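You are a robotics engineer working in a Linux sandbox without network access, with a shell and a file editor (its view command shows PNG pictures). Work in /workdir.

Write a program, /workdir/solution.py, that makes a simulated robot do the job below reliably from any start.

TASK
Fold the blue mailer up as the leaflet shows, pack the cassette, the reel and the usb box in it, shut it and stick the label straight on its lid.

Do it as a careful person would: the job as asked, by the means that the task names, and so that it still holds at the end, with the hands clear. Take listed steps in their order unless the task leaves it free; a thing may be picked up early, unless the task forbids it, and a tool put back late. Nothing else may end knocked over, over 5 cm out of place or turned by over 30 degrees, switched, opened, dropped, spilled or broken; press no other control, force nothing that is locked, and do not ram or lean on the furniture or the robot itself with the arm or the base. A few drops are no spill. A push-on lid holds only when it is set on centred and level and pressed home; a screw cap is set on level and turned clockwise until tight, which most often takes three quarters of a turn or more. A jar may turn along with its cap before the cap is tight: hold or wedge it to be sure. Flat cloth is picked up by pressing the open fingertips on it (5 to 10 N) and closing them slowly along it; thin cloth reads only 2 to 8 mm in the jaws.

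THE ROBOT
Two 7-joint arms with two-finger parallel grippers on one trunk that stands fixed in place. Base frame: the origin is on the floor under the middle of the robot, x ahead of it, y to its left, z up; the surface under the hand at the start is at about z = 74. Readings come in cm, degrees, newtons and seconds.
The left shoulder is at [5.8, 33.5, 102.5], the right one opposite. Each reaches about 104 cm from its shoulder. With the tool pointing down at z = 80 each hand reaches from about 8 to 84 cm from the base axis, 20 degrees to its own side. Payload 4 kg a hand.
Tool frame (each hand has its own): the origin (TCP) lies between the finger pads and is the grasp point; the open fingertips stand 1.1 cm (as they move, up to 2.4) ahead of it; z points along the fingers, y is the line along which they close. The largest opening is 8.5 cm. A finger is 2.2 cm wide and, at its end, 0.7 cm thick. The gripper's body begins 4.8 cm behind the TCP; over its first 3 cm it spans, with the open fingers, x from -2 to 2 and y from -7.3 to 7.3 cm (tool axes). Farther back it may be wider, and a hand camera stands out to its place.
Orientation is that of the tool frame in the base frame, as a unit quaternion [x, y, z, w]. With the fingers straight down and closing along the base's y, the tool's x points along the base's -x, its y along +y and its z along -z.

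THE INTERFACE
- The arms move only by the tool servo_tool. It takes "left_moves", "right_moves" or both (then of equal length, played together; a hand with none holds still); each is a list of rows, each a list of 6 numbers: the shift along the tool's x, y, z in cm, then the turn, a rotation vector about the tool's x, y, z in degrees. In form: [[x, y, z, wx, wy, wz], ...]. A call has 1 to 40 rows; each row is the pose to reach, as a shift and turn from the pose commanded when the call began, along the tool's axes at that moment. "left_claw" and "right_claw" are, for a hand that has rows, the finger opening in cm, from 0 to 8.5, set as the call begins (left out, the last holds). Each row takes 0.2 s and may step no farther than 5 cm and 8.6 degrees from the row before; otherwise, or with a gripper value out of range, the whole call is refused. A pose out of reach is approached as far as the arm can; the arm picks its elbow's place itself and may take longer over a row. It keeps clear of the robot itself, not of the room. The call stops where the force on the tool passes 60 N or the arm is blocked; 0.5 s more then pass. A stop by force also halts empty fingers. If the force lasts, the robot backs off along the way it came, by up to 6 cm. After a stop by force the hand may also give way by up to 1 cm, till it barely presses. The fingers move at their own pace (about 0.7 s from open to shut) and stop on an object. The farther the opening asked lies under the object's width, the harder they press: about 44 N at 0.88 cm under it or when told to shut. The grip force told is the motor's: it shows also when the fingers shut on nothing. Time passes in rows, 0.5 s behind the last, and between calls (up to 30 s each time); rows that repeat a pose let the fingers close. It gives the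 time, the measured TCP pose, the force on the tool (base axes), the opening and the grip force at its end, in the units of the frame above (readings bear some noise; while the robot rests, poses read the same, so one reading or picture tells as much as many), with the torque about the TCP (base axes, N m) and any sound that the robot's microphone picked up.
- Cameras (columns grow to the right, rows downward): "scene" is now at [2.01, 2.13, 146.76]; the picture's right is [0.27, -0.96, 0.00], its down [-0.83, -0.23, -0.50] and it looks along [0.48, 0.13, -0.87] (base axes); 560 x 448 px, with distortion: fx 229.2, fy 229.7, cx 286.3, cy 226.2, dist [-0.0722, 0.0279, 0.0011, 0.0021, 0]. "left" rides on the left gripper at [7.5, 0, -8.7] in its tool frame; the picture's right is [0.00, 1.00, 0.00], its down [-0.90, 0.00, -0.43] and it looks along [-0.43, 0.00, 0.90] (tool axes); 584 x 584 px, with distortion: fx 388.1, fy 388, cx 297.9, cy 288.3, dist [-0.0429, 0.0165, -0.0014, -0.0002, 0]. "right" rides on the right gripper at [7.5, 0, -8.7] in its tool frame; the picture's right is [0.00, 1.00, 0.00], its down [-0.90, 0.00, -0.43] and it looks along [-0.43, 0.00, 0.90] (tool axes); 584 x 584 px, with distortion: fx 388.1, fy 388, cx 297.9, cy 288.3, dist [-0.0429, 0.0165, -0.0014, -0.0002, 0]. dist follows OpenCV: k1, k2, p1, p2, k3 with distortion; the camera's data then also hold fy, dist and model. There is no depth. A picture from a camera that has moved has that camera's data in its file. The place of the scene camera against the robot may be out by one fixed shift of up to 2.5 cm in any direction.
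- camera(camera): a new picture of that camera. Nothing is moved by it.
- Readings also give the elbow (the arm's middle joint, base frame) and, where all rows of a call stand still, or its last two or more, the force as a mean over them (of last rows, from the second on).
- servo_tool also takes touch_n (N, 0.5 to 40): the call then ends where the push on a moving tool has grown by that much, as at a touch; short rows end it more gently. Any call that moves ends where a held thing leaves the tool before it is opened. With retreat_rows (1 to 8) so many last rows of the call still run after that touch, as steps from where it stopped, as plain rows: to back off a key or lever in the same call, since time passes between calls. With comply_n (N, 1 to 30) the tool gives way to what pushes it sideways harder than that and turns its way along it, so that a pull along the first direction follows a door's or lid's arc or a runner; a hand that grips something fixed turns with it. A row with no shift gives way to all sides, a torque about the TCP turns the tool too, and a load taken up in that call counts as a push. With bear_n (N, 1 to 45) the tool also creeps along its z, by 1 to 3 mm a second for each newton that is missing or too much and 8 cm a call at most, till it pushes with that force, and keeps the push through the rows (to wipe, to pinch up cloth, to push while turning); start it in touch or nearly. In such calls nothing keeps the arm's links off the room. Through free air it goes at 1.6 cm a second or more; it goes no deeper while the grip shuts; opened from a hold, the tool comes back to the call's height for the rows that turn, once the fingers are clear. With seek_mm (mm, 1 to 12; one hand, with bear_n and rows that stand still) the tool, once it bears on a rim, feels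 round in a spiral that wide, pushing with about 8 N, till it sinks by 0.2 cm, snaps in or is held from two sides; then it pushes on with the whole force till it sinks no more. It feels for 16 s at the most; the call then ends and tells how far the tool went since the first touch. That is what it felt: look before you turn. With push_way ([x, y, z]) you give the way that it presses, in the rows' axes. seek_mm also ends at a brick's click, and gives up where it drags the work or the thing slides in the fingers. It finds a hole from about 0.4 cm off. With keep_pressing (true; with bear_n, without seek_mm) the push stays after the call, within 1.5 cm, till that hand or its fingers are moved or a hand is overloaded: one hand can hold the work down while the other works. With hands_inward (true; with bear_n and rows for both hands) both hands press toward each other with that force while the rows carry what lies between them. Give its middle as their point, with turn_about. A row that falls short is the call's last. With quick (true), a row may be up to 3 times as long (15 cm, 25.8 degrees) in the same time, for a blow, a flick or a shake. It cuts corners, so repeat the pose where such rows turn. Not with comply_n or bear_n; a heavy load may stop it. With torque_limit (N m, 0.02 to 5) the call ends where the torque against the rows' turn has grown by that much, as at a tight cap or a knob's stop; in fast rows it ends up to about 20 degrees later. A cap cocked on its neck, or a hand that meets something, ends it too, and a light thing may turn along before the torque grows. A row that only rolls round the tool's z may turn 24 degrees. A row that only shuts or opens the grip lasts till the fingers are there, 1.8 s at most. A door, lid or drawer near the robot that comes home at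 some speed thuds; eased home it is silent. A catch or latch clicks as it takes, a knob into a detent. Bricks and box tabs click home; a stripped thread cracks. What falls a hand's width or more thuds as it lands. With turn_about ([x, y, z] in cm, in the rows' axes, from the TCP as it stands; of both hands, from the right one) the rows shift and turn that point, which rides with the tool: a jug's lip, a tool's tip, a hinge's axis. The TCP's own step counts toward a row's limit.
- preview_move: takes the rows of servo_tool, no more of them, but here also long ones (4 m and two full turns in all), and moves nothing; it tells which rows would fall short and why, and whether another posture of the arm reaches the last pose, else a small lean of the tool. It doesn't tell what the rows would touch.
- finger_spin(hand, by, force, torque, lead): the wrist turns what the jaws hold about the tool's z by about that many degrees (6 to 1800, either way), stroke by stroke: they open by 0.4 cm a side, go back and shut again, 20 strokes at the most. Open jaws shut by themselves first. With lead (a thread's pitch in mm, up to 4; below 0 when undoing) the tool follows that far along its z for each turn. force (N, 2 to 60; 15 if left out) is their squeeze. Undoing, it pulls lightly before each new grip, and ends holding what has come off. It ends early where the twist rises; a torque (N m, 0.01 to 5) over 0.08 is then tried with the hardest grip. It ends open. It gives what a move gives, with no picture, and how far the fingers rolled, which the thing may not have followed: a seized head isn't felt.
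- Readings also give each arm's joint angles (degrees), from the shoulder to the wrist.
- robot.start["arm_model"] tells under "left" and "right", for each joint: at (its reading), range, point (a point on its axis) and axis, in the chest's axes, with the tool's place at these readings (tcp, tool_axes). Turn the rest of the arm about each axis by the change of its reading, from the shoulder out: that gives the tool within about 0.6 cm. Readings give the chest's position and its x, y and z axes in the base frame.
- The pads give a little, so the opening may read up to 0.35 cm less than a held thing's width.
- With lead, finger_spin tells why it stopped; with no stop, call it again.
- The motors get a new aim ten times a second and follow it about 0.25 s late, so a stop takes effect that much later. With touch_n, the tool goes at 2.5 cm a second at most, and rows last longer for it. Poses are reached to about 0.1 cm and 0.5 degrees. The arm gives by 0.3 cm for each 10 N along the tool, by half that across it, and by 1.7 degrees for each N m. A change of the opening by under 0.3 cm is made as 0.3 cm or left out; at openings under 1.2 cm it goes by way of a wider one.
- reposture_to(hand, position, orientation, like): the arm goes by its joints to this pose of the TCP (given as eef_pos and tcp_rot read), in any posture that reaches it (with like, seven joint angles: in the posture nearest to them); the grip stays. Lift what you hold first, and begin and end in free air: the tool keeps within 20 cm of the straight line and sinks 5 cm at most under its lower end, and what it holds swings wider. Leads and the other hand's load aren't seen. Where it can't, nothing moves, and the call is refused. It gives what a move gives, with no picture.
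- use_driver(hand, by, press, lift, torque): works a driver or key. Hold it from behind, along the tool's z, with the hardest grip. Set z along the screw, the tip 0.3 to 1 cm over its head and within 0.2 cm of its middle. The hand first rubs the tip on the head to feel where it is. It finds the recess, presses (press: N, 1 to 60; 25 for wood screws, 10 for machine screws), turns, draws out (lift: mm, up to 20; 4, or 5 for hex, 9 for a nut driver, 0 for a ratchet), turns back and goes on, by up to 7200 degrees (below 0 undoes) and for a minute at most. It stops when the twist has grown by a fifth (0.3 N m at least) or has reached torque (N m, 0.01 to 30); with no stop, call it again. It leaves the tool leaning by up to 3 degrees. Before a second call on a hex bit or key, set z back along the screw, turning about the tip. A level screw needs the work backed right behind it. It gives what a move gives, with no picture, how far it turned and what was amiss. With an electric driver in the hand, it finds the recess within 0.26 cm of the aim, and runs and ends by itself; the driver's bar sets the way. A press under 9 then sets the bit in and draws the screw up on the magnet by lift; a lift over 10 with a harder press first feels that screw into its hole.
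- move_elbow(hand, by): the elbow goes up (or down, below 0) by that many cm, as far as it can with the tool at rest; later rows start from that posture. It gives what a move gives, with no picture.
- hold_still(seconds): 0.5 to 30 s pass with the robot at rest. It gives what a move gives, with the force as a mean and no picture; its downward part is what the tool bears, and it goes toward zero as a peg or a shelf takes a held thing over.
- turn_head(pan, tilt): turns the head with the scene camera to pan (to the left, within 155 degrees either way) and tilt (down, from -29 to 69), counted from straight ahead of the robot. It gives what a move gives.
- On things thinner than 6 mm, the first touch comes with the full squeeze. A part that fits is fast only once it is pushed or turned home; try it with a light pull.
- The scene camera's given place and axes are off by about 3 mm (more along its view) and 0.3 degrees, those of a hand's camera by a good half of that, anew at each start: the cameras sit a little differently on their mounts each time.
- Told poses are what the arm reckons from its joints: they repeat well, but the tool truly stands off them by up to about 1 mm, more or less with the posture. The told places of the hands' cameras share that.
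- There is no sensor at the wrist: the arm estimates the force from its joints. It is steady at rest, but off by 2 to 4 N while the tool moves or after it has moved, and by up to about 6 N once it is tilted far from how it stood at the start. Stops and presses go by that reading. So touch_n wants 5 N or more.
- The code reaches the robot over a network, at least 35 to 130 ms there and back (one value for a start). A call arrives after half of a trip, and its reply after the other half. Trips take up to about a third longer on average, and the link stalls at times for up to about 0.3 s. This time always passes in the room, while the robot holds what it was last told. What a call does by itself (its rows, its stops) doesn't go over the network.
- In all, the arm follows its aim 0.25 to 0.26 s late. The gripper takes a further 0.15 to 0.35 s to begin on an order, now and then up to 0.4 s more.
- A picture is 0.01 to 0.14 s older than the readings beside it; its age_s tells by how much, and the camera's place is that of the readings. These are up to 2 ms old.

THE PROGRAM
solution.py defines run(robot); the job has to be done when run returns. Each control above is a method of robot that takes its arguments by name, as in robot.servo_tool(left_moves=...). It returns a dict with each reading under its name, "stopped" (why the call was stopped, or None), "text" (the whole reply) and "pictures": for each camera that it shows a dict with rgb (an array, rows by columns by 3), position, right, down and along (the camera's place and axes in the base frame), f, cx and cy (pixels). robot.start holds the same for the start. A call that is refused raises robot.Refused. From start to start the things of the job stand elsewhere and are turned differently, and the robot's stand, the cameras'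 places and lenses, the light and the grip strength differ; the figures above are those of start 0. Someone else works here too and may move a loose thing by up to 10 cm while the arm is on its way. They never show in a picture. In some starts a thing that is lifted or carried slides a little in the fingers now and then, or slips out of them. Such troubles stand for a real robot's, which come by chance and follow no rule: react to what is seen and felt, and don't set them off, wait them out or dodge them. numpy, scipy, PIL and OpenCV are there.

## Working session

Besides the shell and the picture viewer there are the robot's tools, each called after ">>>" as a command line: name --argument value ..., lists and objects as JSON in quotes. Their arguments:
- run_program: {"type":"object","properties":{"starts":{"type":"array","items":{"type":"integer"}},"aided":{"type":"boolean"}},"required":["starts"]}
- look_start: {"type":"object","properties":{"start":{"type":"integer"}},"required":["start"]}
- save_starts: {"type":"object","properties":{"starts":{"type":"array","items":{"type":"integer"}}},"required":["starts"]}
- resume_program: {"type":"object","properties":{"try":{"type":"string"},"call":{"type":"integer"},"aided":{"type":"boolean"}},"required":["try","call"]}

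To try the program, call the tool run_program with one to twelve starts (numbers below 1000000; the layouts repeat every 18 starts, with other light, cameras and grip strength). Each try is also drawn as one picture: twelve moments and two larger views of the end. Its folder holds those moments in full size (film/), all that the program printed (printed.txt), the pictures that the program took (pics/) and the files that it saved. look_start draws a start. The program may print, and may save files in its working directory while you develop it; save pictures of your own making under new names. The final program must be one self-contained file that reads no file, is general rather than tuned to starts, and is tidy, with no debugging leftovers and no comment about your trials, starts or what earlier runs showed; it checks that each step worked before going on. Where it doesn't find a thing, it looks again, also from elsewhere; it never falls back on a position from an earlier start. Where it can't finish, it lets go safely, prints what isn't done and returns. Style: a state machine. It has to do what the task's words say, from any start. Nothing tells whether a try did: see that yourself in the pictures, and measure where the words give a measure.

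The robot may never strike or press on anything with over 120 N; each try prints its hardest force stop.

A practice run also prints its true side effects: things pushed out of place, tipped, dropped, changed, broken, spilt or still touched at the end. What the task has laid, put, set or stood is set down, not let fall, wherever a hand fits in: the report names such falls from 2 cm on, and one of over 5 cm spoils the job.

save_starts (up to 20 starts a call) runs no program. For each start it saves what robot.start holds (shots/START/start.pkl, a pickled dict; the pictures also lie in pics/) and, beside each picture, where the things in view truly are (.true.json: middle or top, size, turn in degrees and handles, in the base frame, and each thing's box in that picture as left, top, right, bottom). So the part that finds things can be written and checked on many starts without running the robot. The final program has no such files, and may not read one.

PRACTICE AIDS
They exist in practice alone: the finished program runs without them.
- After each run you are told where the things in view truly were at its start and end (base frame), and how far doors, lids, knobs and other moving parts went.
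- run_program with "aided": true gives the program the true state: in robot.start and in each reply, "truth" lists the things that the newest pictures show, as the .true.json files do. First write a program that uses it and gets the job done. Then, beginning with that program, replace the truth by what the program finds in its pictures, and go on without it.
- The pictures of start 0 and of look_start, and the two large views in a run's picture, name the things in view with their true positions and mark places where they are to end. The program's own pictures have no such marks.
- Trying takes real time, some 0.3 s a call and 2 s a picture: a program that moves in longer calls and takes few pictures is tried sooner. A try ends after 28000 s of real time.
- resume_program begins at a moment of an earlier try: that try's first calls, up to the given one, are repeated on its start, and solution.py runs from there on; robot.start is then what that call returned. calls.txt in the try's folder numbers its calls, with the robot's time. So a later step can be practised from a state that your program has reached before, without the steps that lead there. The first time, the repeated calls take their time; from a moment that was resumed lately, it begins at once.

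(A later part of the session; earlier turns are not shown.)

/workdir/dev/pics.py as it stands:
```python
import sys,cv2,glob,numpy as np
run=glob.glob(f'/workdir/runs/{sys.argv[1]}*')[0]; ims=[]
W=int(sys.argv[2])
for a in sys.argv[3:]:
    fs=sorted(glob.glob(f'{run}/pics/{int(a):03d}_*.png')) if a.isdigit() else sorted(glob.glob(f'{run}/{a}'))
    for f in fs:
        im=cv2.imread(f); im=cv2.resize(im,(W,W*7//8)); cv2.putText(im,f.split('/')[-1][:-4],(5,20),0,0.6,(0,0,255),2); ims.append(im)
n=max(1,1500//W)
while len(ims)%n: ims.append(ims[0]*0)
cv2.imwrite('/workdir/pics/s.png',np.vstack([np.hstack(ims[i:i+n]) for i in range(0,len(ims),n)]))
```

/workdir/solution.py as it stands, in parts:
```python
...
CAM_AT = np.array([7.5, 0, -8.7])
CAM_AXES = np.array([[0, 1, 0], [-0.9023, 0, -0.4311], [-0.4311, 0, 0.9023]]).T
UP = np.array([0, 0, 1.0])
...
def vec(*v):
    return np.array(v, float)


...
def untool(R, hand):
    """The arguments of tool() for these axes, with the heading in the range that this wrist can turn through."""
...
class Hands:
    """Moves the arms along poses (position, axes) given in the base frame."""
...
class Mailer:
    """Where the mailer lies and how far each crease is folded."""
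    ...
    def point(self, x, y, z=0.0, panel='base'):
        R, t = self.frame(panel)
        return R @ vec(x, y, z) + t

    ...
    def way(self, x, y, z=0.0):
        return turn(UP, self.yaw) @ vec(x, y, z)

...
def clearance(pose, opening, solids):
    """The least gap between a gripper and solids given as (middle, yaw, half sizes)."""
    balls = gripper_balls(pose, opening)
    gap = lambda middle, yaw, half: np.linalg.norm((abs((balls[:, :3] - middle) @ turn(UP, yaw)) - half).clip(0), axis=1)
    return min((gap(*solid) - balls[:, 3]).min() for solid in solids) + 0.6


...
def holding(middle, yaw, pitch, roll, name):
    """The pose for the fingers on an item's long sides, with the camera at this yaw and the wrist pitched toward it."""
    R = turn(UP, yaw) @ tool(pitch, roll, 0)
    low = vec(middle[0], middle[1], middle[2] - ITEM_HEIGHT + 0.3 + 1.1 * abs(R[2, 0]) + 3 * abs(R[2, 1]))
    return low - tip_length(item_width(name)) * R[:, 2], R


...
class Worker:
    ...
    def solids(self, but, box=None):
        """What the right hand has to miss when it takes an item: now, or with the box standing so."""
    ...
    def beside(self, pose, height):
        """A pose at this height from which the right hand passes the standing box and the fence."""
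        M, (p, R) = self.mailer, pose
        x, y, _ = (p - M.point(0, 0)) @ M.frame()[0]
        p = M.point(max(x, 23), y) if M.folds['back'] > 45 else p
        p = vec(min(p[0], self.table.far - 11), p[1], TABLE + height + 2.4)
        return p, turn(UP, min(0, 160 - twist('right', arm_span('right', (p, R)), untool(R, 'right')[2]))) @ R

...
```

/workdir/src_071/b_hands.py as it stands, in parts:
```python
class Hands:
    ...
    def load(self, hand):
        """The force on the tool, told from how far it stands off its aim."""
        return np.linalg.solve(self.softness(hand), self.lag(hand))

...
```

View /workdir/pics/s.png

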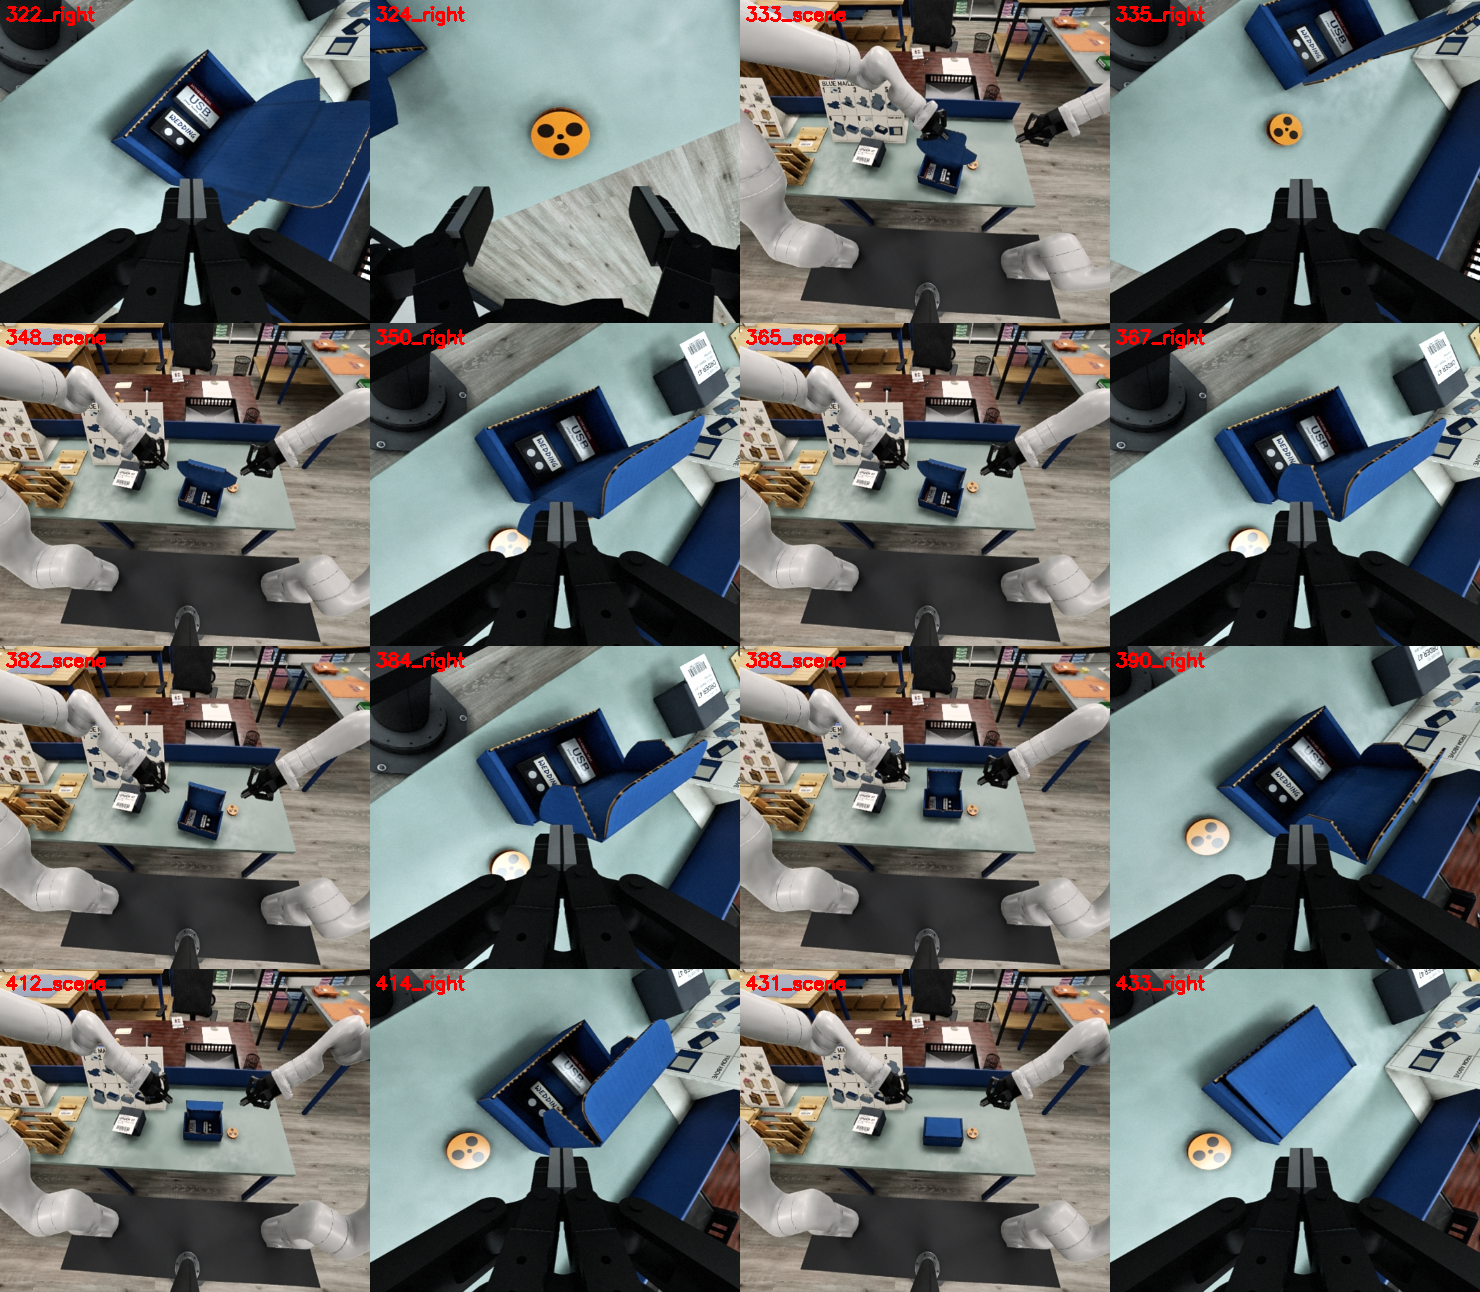

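View /workdir/runs/073_start215/film.png

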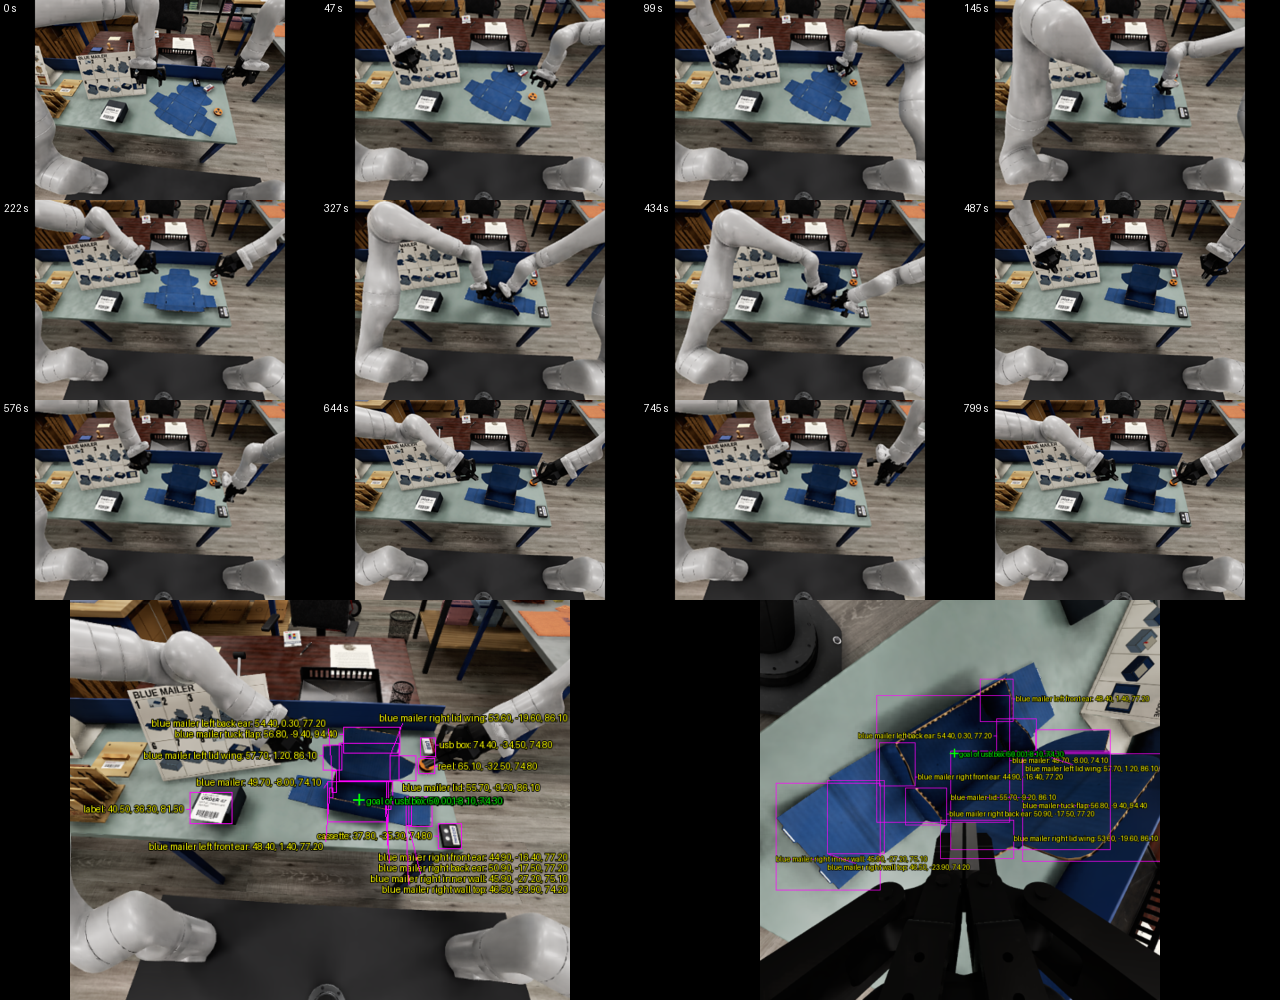

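View /workdir/runs/073_start223/film.png

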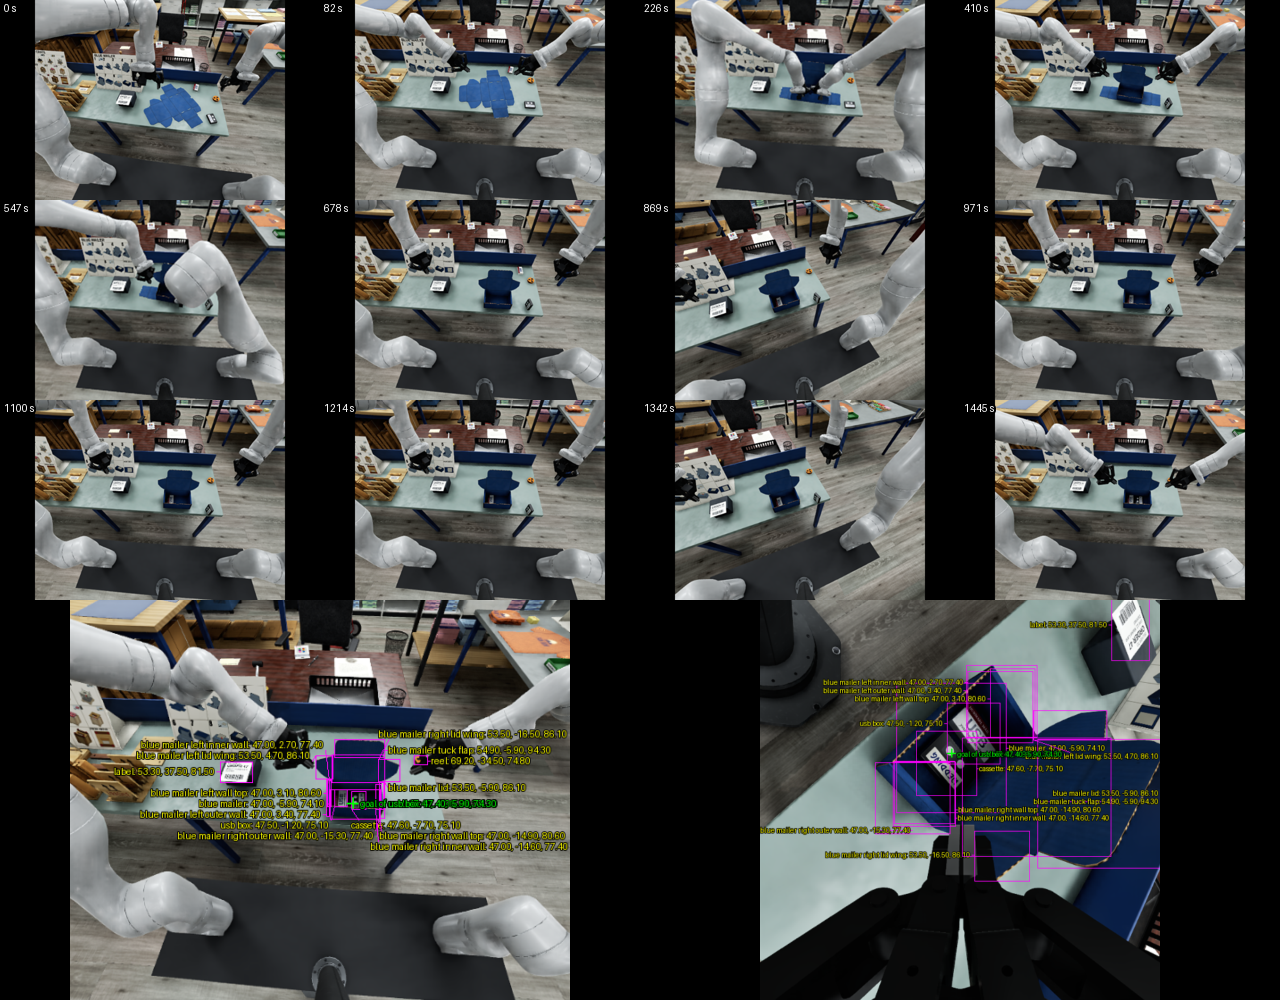

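```bash
cd /workdir; for r in 215 223; do ls runs/073_start$r/pics | grep png | tr '\n' ' ' | sed 's/.png//g;s/_right/r/g;s/_left/l/g;s/_scene/s/g' | cut -c1-1800; echo; done; python3 dev/pics.py 073_start215 740 'film/06*' 'film/08*'
```

```text
000l 000r 000s 006s 008l 011l 015r 017r 023s 025r 028r 030r 034r 057s 058l 059r 064s 066r 069r 071r 075r 089s 091r 105s 111s 112l 113r 115r 132s 149s 150l 151r 169s 170l 171r 181s 182l 183r 191s 192l 193r 201s 202l 203r 211s 212l 213r 221s 222l 223r 233s 234l 235r 255s 256l 257r 261s 263r 265r 267r 287s 288l 289r 293s 295r 297r 299r 319s 320l 321r 325s 327r 329r 331r 351s 352l 353r 357s 359r 361r 363r 383s 384l 385r 389s 391r 393r 395r 415s 416l 417r 421s 423r 425r 427r 437s 438l 439r 

000l 000r 000s 006s 008l 011l 015r 017r 023s 025r 028r 030r 035r 050s 057s 058l 059r 067s 068l 069r 071r 085s 103s 104l 105r 125s 126l 127r 138s 139l 140r 148s 149l 150r 158s 159l 160r 168s 169l 170r 178s 179l 180r 190s 191l 192r 212s 213l 214r 218s 220r 222r 224r 226r 228r 235s 238r 240r 242r 244r 246r 249r 251r 253r 264s 265l 266r 274s 275l 276r 293s 294l 295r 302s 303l 304r 310s 311l 312r 321s 322l 323r 331s 332l 333r 350s 351l 352r 356s 358r 360r 362r 364r 366r 368r 374s 377r 379r 381r 383r 385r 387r 389r 391r 393r 397r 409s 410l 411r 416s 418r 420r 426s 429r 431r 433r 448s 449l 450r 454s 456r 458r 460r 467s 470r 472r 474r 476r 478r 480r 482r 484r 486r 488r 495s 497r 499r 505s 508r 510r 512r 514r 516r 518r 520r 522r 524r 526r 531s 533r 535r 537r 544s 547r 549r 551r 553r 555r 557r 559r 561r 563r 568s 570r 572r 574r 581s 584r 586r 588r 590r 592r 594r 596r 598r 600r 602r 608s 610r 612r 618s 621r 623r 625r 627r 629r 631r 633r 635r 637r 639r 645s 647r 649r 655s 658r 660r 662r 664r 666r 668r 670r 672r 674r 676r 682s 684r 686r 688r 695s 698r 700r 702r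 704r 706r 708r 710r 712r 714r 716r 722s 724r 726r 732s 735r 737r 739r 741r 743r 745r 747r 749r 754s 756r 758r 764s 767r 769r 771r 773r 775r 777r 779r 781r 783r 785r 803s 804l 805r 809s 811r 813r 816r 825s 826l 827r 
```

View /workdir/pics/s.png

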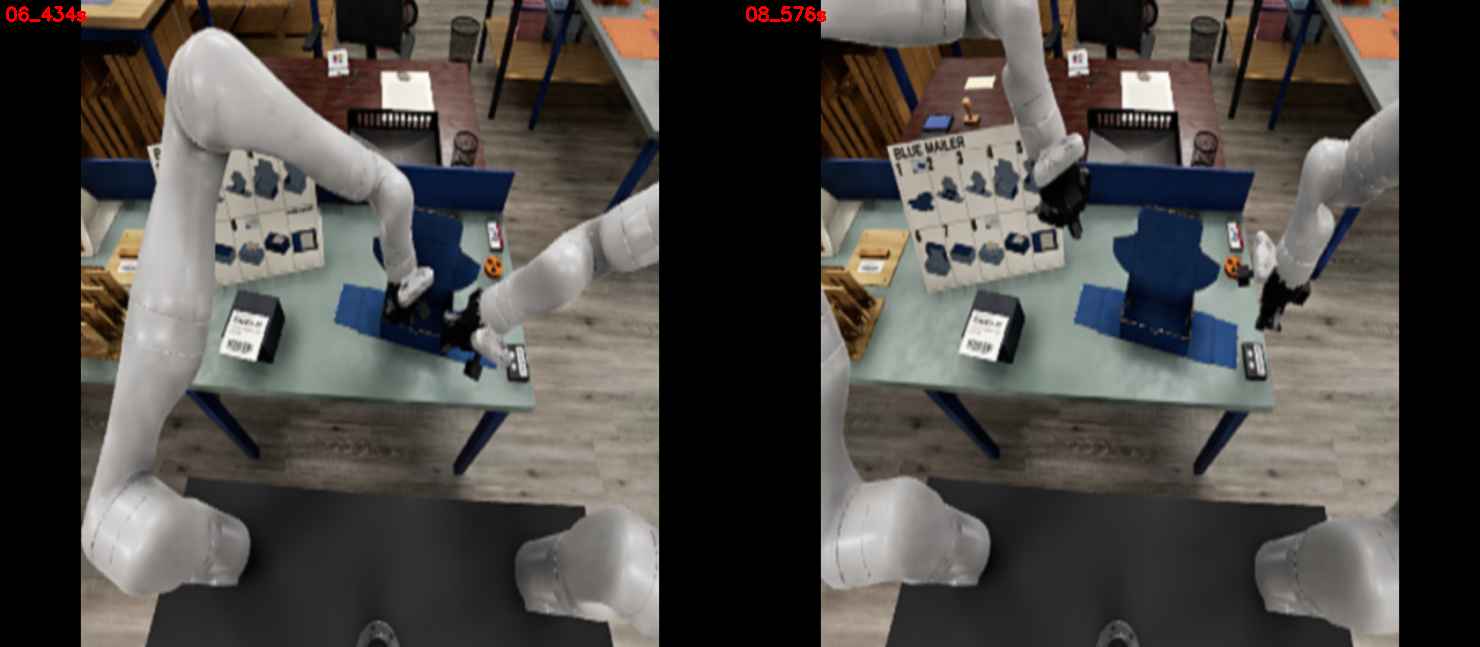

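```bash
cd /workdir; python3 dev/pics.py 073_start223 370 190 212 214 220 222 224 226 264 266 274 276 293 295 356 358 360
```

```text
(no output)
```

View /workdir/pics/s.png

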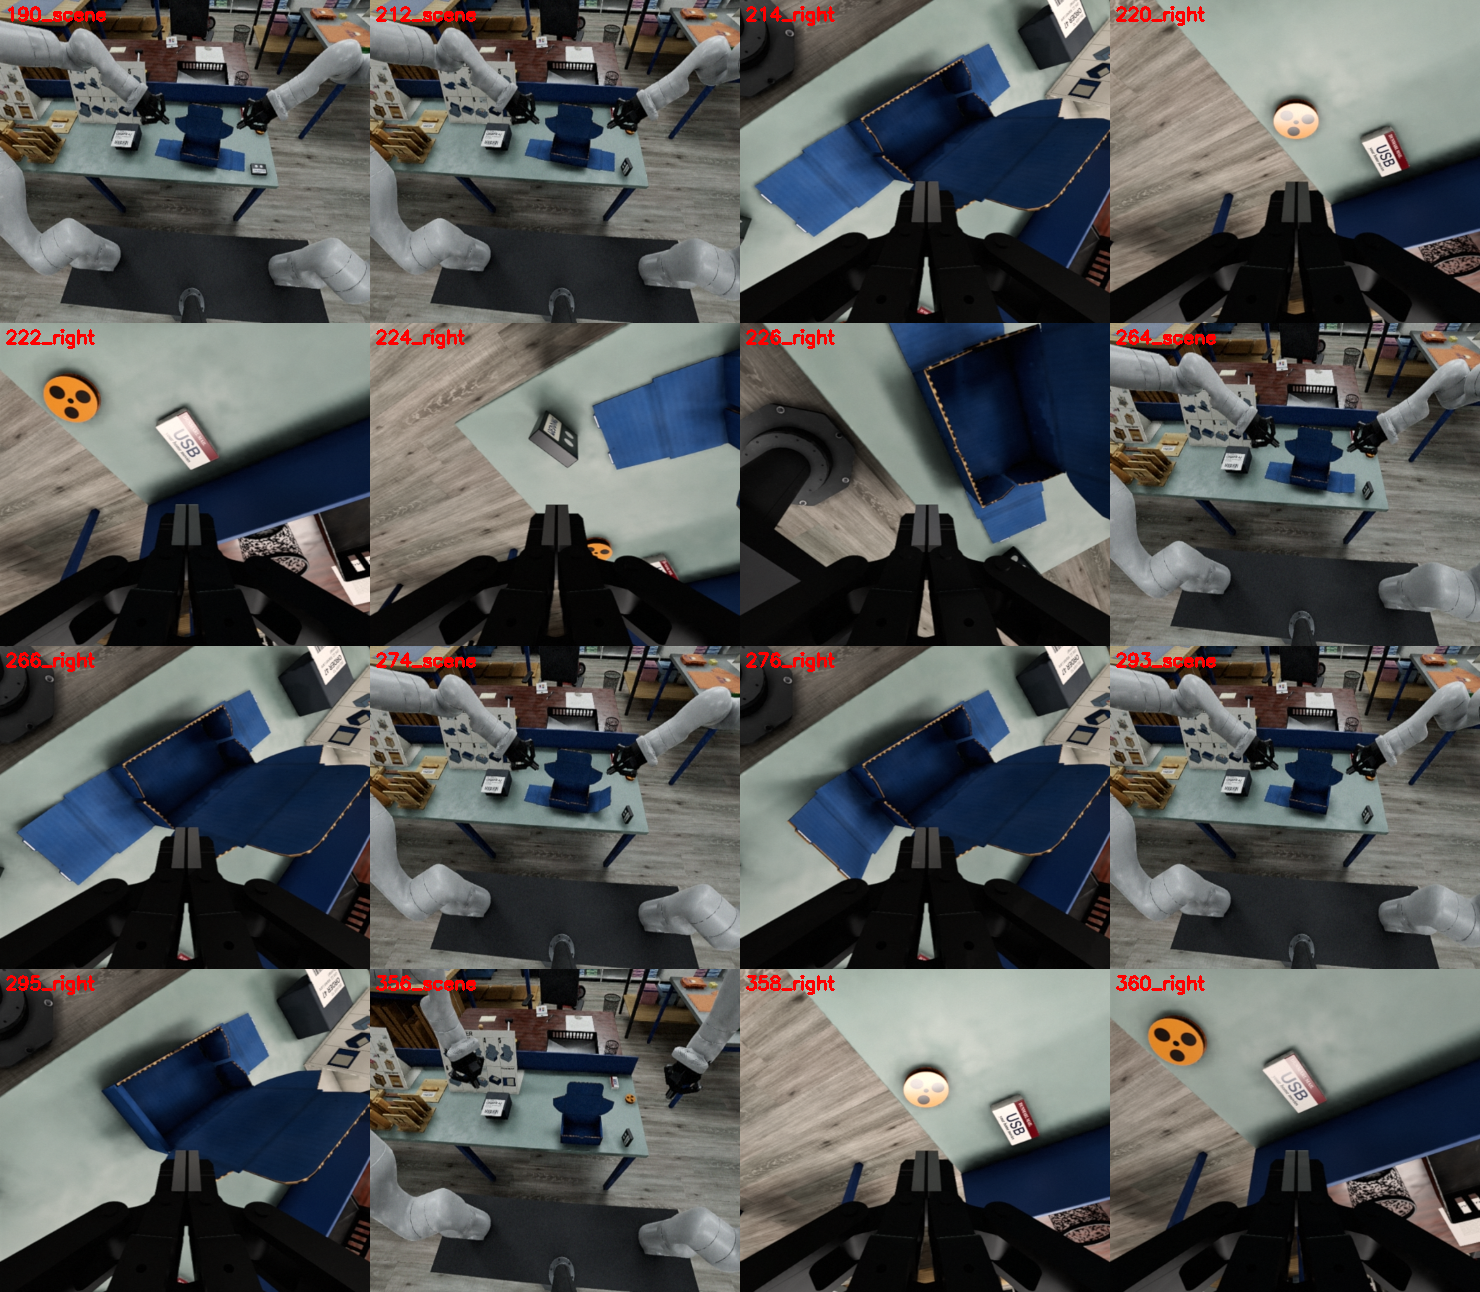

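```bash
cd /workdir; cat > dev/moves.py <<'E'
import glob,re,numpy as np,pickle
for f in sorted(glob.glob('/workdir/runs/0[67][0-9]_*/log.txt')):
    L=open(f).read().split('\n'); pos={}; prev=None
    try:
        D=pickle.load(open(f.replace('log.txt','dev.pkl'),'rb'))
        for l in D['looks'][:1]:
            for n,t in l['T'].items():
                if n in('reel','cassette','usb box','blue mailer'): pos[{'usb box':'UB','blue mailer':'BM'}.get(n,n)]=np.array(t['centre'])
    except Exception: pass
    tcp={}
    for i,l in enumerate(L):
        old=dict(tcp)
        for h,p,w in re.findall(r'([lr])\[([-\d.,]+)\]F\[[^\]]*\]w([\d.]+)',l): tcp[h]=np.array(eval(p))
        for n,p,y,t in re.findall(r' (\w+)@([-\d.,]+),([-\d.]+|None)t([-\d.]+|None)',l):
            if n not in('reel','cassette','UB','BM'): continue
            p=np.array(eval(p)); q=pos.get(n); pos[n]=p
            if q is None: continue
            d=np.linalg.norm(p-q); fn=l.split()[2]
            if d>3 and abs(p[2]-q[2])<0.4 and p[2]<75.3 and not re.match('(park|slide|shift|pack|set_down|back_off)',fn) and 'r' in old:
                print(f.split('/')[-2],l.split()[0],fn[:28],n,f'moved {d:.1f} from',q[:2],'to',p[:2],'| r before',np.round(old['r']-q,0),'after',np.round(tcp['r']-q,0), 'STOP' if 'stopped' in l else '')
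E
python3 dev/moves.py | cut -c1-200
```

```text
061_start49 30 take:1053<park:1223 cassette moved 6.9 from [ 60.4 -32.7] to [ 59.9 -39.6] | r before [ 1.  0. 14.] after [0. 0. 4.] 
067_start73 187 pry_side:1394 cassette moved 9.0 from [ 37.1 -42.6] to [ 46.  -41.1] | r before [ 7. 14. 24.] after [5. 5. 5.] 
067_start78 162 pry_side:1394 reel moved 7.5 from [ 40.  -29.1] to [ 47.5 -28.3] | r before [ 4. 13. 24.] after [5. 3. 4.] 
067_start87 30 take:1053<park:1223 cassette moved 7.0 from [ 52.5 -30.5] to [ 48.5 -36.2] | r before [-0.  1. 14.] after [-0.  0.  5.] 
067_start87 32 take:1056<park:1223 cassette moved 3.3 from [ 48.5 -36.2] to [ 51.5 -34.9] | r before [4. 6. 2.] after [4. 6. 2.] 
069_start105 51 take:1098<park:1287 UB moved 3.7 from [ 68.9 -38.3] to [ 71.5 -41. ] | r before [ 0.  1. 14.] after [0. 0. 5.] 
069_start105 52 take:1099<park:1287 UB moved 3.3 from [ 71.5 -41. ] to [ 73.8 -43.4] | r before [-3.  3.  5.] after [-3.  3.  2.] 
069_start72 271 take:1098<pack:1572 UB moved 6.0 from [ 63.5 -20. ] to [ 68.4 -16.5] | r before [ 0.  1. 14.] after [0. 0. 5.] 
069_start92 30 take:1098<park:1287 reel moved 5.2 from [ 50.5 -21.8] to [ 45.3 -21.6] | r before [-1.  1. 14.] after [-0.  0.  5.] 
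069_start97 156 pry_side:1459 cassette moved 7.3 from [ 45.5 -30. ] to [ 51.4 -34.3] | r before [ 4. 14. 24.] after [6. 5. 5.] 
070_start111 50 take:1127<park:1316 reel moved 5.7 from [ 47.6 -31.1] to [ 42.1 -29.6] | r before [-1.  0. 14.] after [-0.  0.  5.] 
070_start117 29 take:1127<park:1316 reel moved 6.8 from [ 59.3 -26.7] to [ 59.8 -33.5] | r before [-1.  0. 14.] after [-0.  0.  4.] 
070_start122 49 take:1127<park:1316 UB moved 6.4 from [ 70.4 -22.6] to [ 76.4 -20.4] | r before [ 0.  1. 14.] after [0. 0. 5.] 
070_start92 289 take:1127<pack:1608 cassette moved 3.4 from [ 31.5 -26.4] to [ 31.5 -23. ] | r before [ 1.  0. 14.] after [ 1. -0.  5.] 
070_start92 290 take:1128<pack:1608 cassette moved 3.6 from [ 31.5 -23. ] to [ 31.6 -19.4] | r before [ 1. -4.  5.] after [ 0. -3.  2.] 
070_start97 43 take:1127<park:1316 UB moved 7.8 from [ 80.3 -18.3] to [ 72.7 -19.9] | r before [-3.  0. 14.] after [-1.  0.  5.] 
070_start98 43 take:1127<park:1316 cassette moved 7.0 from [ 36.4 -25.2] to [ 42.8 -28. ] | r before [-1.  1. 14.] after [-0.  0.  4.] 
```

```bash
cd /workdir; cat > /tmp/c213.py <<'E'
import json,runpy,numpy as np
G=runpy.run_path('/workdir/solution.py'); globals().update(G)
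j=json.load(open('/workdir/runs/073_start213/pics/324_right.json'))
A=np.array([j['right'],j['down'],j['along']]).T; R=A@CAM_AXES.T; p=np.array(j['position'])-R@CAM_AT
u,s,v=np.linalg.svd(R); R=u@v
print(p,untool(R,'right'))
M=Mailer(46.55,-18.9,-90,{'back':91,'lid':-10})
class W(Worker):
    def __init__(s): s.mailer=M; s.items={}; s.table=type('T',(),{'far':82})
w=W(); start=(p+12*R[:,2],R); pitch=np.hypot(*untool(R,'right')[:2])
pp,RR=holding(M.point(1.6,.35,3.5),M.yaw-90,pitch,0,'reel'); over=(vec(*pp[:2],85)+M.way(0,-pitch/12),RR)
h=Hands.__new__(Hands); h.aim={'right':start}
rows=h.rows('right',[(start[0]+3.5*UP,start[1]),w.beside(start,4),w.beside(over,5),w.beside(over,9.6),over],3)
for q in rows: print(np.round(q[0],1),np.round(untool(q[1],'right')),[round(clearance(q,5.4,[s]),1) for s in w.solids(None)[1:]])
E
python3 /tmp/c213.py
```

```text
[ 58.04992419 -40.07081407  88.23656209] [ 2.11603899  3.24491231 59.6574165 ]
[ 57.6 -40.7  78. ] [ 2.  3. 60.] [np.float64(8.3), np.float64(1.1), np.float64(4.8)]
[ 57.6 -40.7  79.8] [ 2.  3. 60.] [np.float64(8.8), np.float64(1.8), np.float64(4.8)]
[ 57.6 -41.9  80.4] [ 2.  3. 60.] [np.float64(10.1), np.float64(2.7), np.float64(5.9)]
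[ 56.7 -41.9  80.5] [ 2.  3. 67.] [np.float64(10.4), np.float64(1.8), np.float64(5.5)]
[ 55.7 -41.9  80.6] [ 1.  3. 74.] [np.float64(9.7), np.float64(1.0), np.float64(4.7)]
[ 54.8 -41.9  80.6] [ 1.  3. 82.] [np.float64(8.8), np.float64(-1.0), np.float64(4.1)]
[ 53.9 -41.9  80.7] [ 0.  3. 89.] [np.float64(8.4), np.float64(-1.8), np.float64(4.0)]
[ 53.  -41.9  80.8] [-0.  3. 96.] [np.float64(8.4), np.float64(-1.7), np.float64(4.2)]
[ 52.  -41.9  80.9] [ -1.   3. 104.] [np.float64(8.5), np.float64(-0.0), np.float64(5.0)]
[ 51.1 -41.9  81. ] [ -1.   3. 111.] [np.float64(8.8), np.float64(2.0), np.float64(5.8)]
[ 50.2 -41.9  81.1] [ -1.   2. 118.] [np.float64(9.0), np.float64(2.7), np.float64(6.4)]
[ 49.2 -41.9  81.2] [ -2.   2. 126.] [np.float64(9.4), np.float64(3.8), np.float64(7.3)]
[ 48.3 -41.9  81.2] [ -2.   2. 133.] [np.float64(9.5), np.float64(3.4), np.float64(8.5)]
[ 47.4 -41.9  81.3] [ -3.   2. 140.] [np.float64(9.2), np.float64(3.4), np.float64(9.4)]
[ 46.4 -41.9  81.4] [ -3.   2. 148.] [np.float64(8.9), np.float64(3.8), np.float64(9.5)]
[ 46.4 -41.9  83.7] [ -3.   2. 148.] [np.float64(9.8), np.float64(3.8), np.float64(9.4)]
[ 46.4 -41.9  86. ] [ -3.   2. 148.] [np.float64(10.8), np.float64(4.1), np.float64(9.4)]
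[ 46.4 -39.2  85.9] [ -3.   2. 152.] [np.float64(8.2), np.float64(2.4), np.float64(7.0)]
[ 46.4 -36.6  85.8] [ -3.   2. 156.] [np.float64(5.7), np.float64(2.1), np.float64(5.0)]
[ 46.4 -33.9  85.6] [ -3.   1. 160.] [np.float64(3.6), np.float64(2.3), np.float64(3.6)]
[ 46.4 -31.2  85.5] [ -4.   1. 164.] [np.float64(2.6), np.float64(2.6), np.float64(3.4)]
[ 46.4 -28.5  85.4] [ -4.   1. 168.] [np.float64(2.5), np.float64(2.6), np.float64(3.1)]
[ 46.4 -25.8  85.2] [ -4.   1. 172.] [np.float64(2.4), np.float64(2.6), np.float64(3.0)]
[ 46.4 -23.2  85.1] [ -4.   0. 176.] [np.float64(2.2), np.float64(2.5), np.float64(3.0)]
[ 46.4 -20.5  85. ] [ -4.  -0. 180.] [np.float64(2.1), np.float64(2.5), np.float64(3.0)]
```

```bash
cd /workdir; python3 dev/pics.py 073_start215 490 233 235 255 257 263 265 267 417 439; sed -n '208,232p' runs/073_start215/calls.txt | tr '\n' ';'; grep -h "pry:" runs/070_*/log.txt | grep -v "press\|open_up" | cut -c1-120 | awk 'NR%3==1' | head -24
```

```text
208 465.2 s servo_tool;209 466.1 s servo_tool;210 466.9 s servo_tool;211 467.7 s servo_tool;212 468.6 s servo_tool;213 469.4 s servo_tool;214 470.2 s servo_tool;215 472.0 s servo_tool;216 476.0 s reposture_to;217 476.8 s servo_tool;218 479.2 s servo_tool;219 479.4 s camera;220 479.5 s camera;221 479.6 s camera;222 482.3 s servo_tool;223 484.6 s servo_tool;224 487.0 s servo_tool;225 487.1 s camera;226 490.3 s servo_tool;227 490.4 s camera;228 493.3 s servo_tool;229 493.4 s camera;230 497.0 s servo_tool;231 497.1 s camera;232 498.6 s servo_tool;  165 391s pry:1174<pry_side:1494 l[46.8,0.6,76.7]F[-1,2,14]w0.00g25 r[44.4,-26.3,76.3]F[-1,0,6]w0.00g21 |   
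  168 397s pry:1178<pry_side:1494 l[46.8,0.7,76.7]F[-1,4,14]w0.00g25 r[45.0,-22.3,81.5]F[-0,-4,5]w0.00g25 | RI=39 RT=15 
  202 441s pry:1178<pry_side:1494 l[48.5,0.4,76.7]F[-1,4,17]w0.00g12 r[46.6,-22.6,81.6]F[-0,-5,3]w0.00g12 | RI=39 RT=16 
  254 548s pry:1178<pry_side:1494 l[47.4,12.7,81.7]F[1,3,4]w0.00g11 r[47.5,-10.4,76.7]F[0,-4,15]w0.00g11 | LI=43 LT=14  
  157 379s pry:1178<pry_side:1494 l[49.0,-10.8,76.7]F[-2,5,17]w0.00g19 r[47.1,-33.8,81.7]F[-1,-6,2]w0.00g19 | RI=40 RT=1
  206 482s pry:1178<pry_side:1494 l[47.5,1.8,81.8]F[1,5,3]w0.00g19 r[47.4,-21.3,76.7]F[1,-4,12]w0.00g19 | LT=16 LI=41  
  202 424s pry:1178<pry_side:1494 l[47.3,0.9,76.7]F[-1,4,14]w0.00g18 r[45.7,-22.3,81.7]F[-1,-4,4]w0.00g18 | RI=41 RT=13 
  241 511s pry:1178<pry_side:1494 l[48.6,20.0,81.7]F[0,6,3]w0.00g18 r[46.6,-3.2,76.7]F[-2,-1,18]w0.00g18 | LI=44 LT=13  
  187 410s pry:1178<pry_side:1494 l[53.1,0.1,76.8]F[-3,2,16]w0.00g28 r[51.7,-23.0,81.8]F[-2,-4,5]w0.00g28 | RI=40 RT=15 
  236 513s pry:1178<pry_side:1494 l[47.6,12.4,81.6]F[1,2,2]w0.00g28 r[47.4,-10.7,76.7]F[-3,-2,18]w0.00g27 | LT=14 LI=44 
  170 416s pry:1178<pry_side:1494 l[47.1,-8.6,76.7]F[2,3,14]w0.00g32 r[45.5,-31.9,81.7]F[-1,-5,4]w0.00g32 | RT=13 RI=41 
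  189 429s pry:1178<pry_side:1494 l[48.6,0.9,76.7]F[-0,4,12]w0.00g14 r[45.7,-22.0,81.6]F[-2,-3,2]w0.00g13 | RI=40 RT=15 
  239 535s pry:1178<pry_side:1494 l[47.5,15.1,81.7]F[-1,4,2]w0.00g13 r[47.6,-8.0,76.7]F[-1,-3,16]w0.00g13 | LT=15 LI=42 
  194 465s pry:1176<pry_side:1494 l[47.0,-11.2,76.8]F[0,6,13]w0.00g32 r[43.0,-36.7,76.4]F[-4,-12,5]w0.00g32 |   
  242 566s pry:1176<pry_side:1494 l[47.4,4.3,76.4]F[-0,11,6]w0.00g32 r[47.5,-21.5,76.7]F[-2,-4,12]w0.00g32 |   
  170 396s pry:1176<pry_side:1494 l[43.8,-1.8,76.8]F[0,2,13]w0.00g23 r[41.5,-27.6,76.4]F[-2,-12,6]w0.00g23 |   
  220 496s pry:1176<pry_side:1494 l[45.2,13.4,76.4]F[0,12,6]w0.00g23 r[45.1,-12.5,76.7]F[-1,-3,14]w0.00g23 |   
  192 418s pry:1176<pry_side:1494 l[52.8,0.8,76.7]F[-1,1,14]w0.00g24 r[50.1,-25.0,76.4]F[-0,-10,10]w0.00g24 |   
  249 531s pry:1176<pry_side:1494 l[47.5,17.8,76.4]F[-1,10,4]w0.00g24 r[47.6,-8.3,76.7]F[-0,-3,17]w0.00g24 |   
  227 474s pry:1176<pry_side:1494 l[44.0,-0.9,76.7]F[-1,4,12]w0.00g34 r[41.8,-26.6,76.4]F[-2,-10,7]w0.00g34 |   
  275 573s pry:1176<pry_side:1494 l[45.7,16.2,76.4]F[-1,12,5]w0.00g34 r[45.5,-9.6,76.8]F[-1,-4,17]w0.00g34 |   
```

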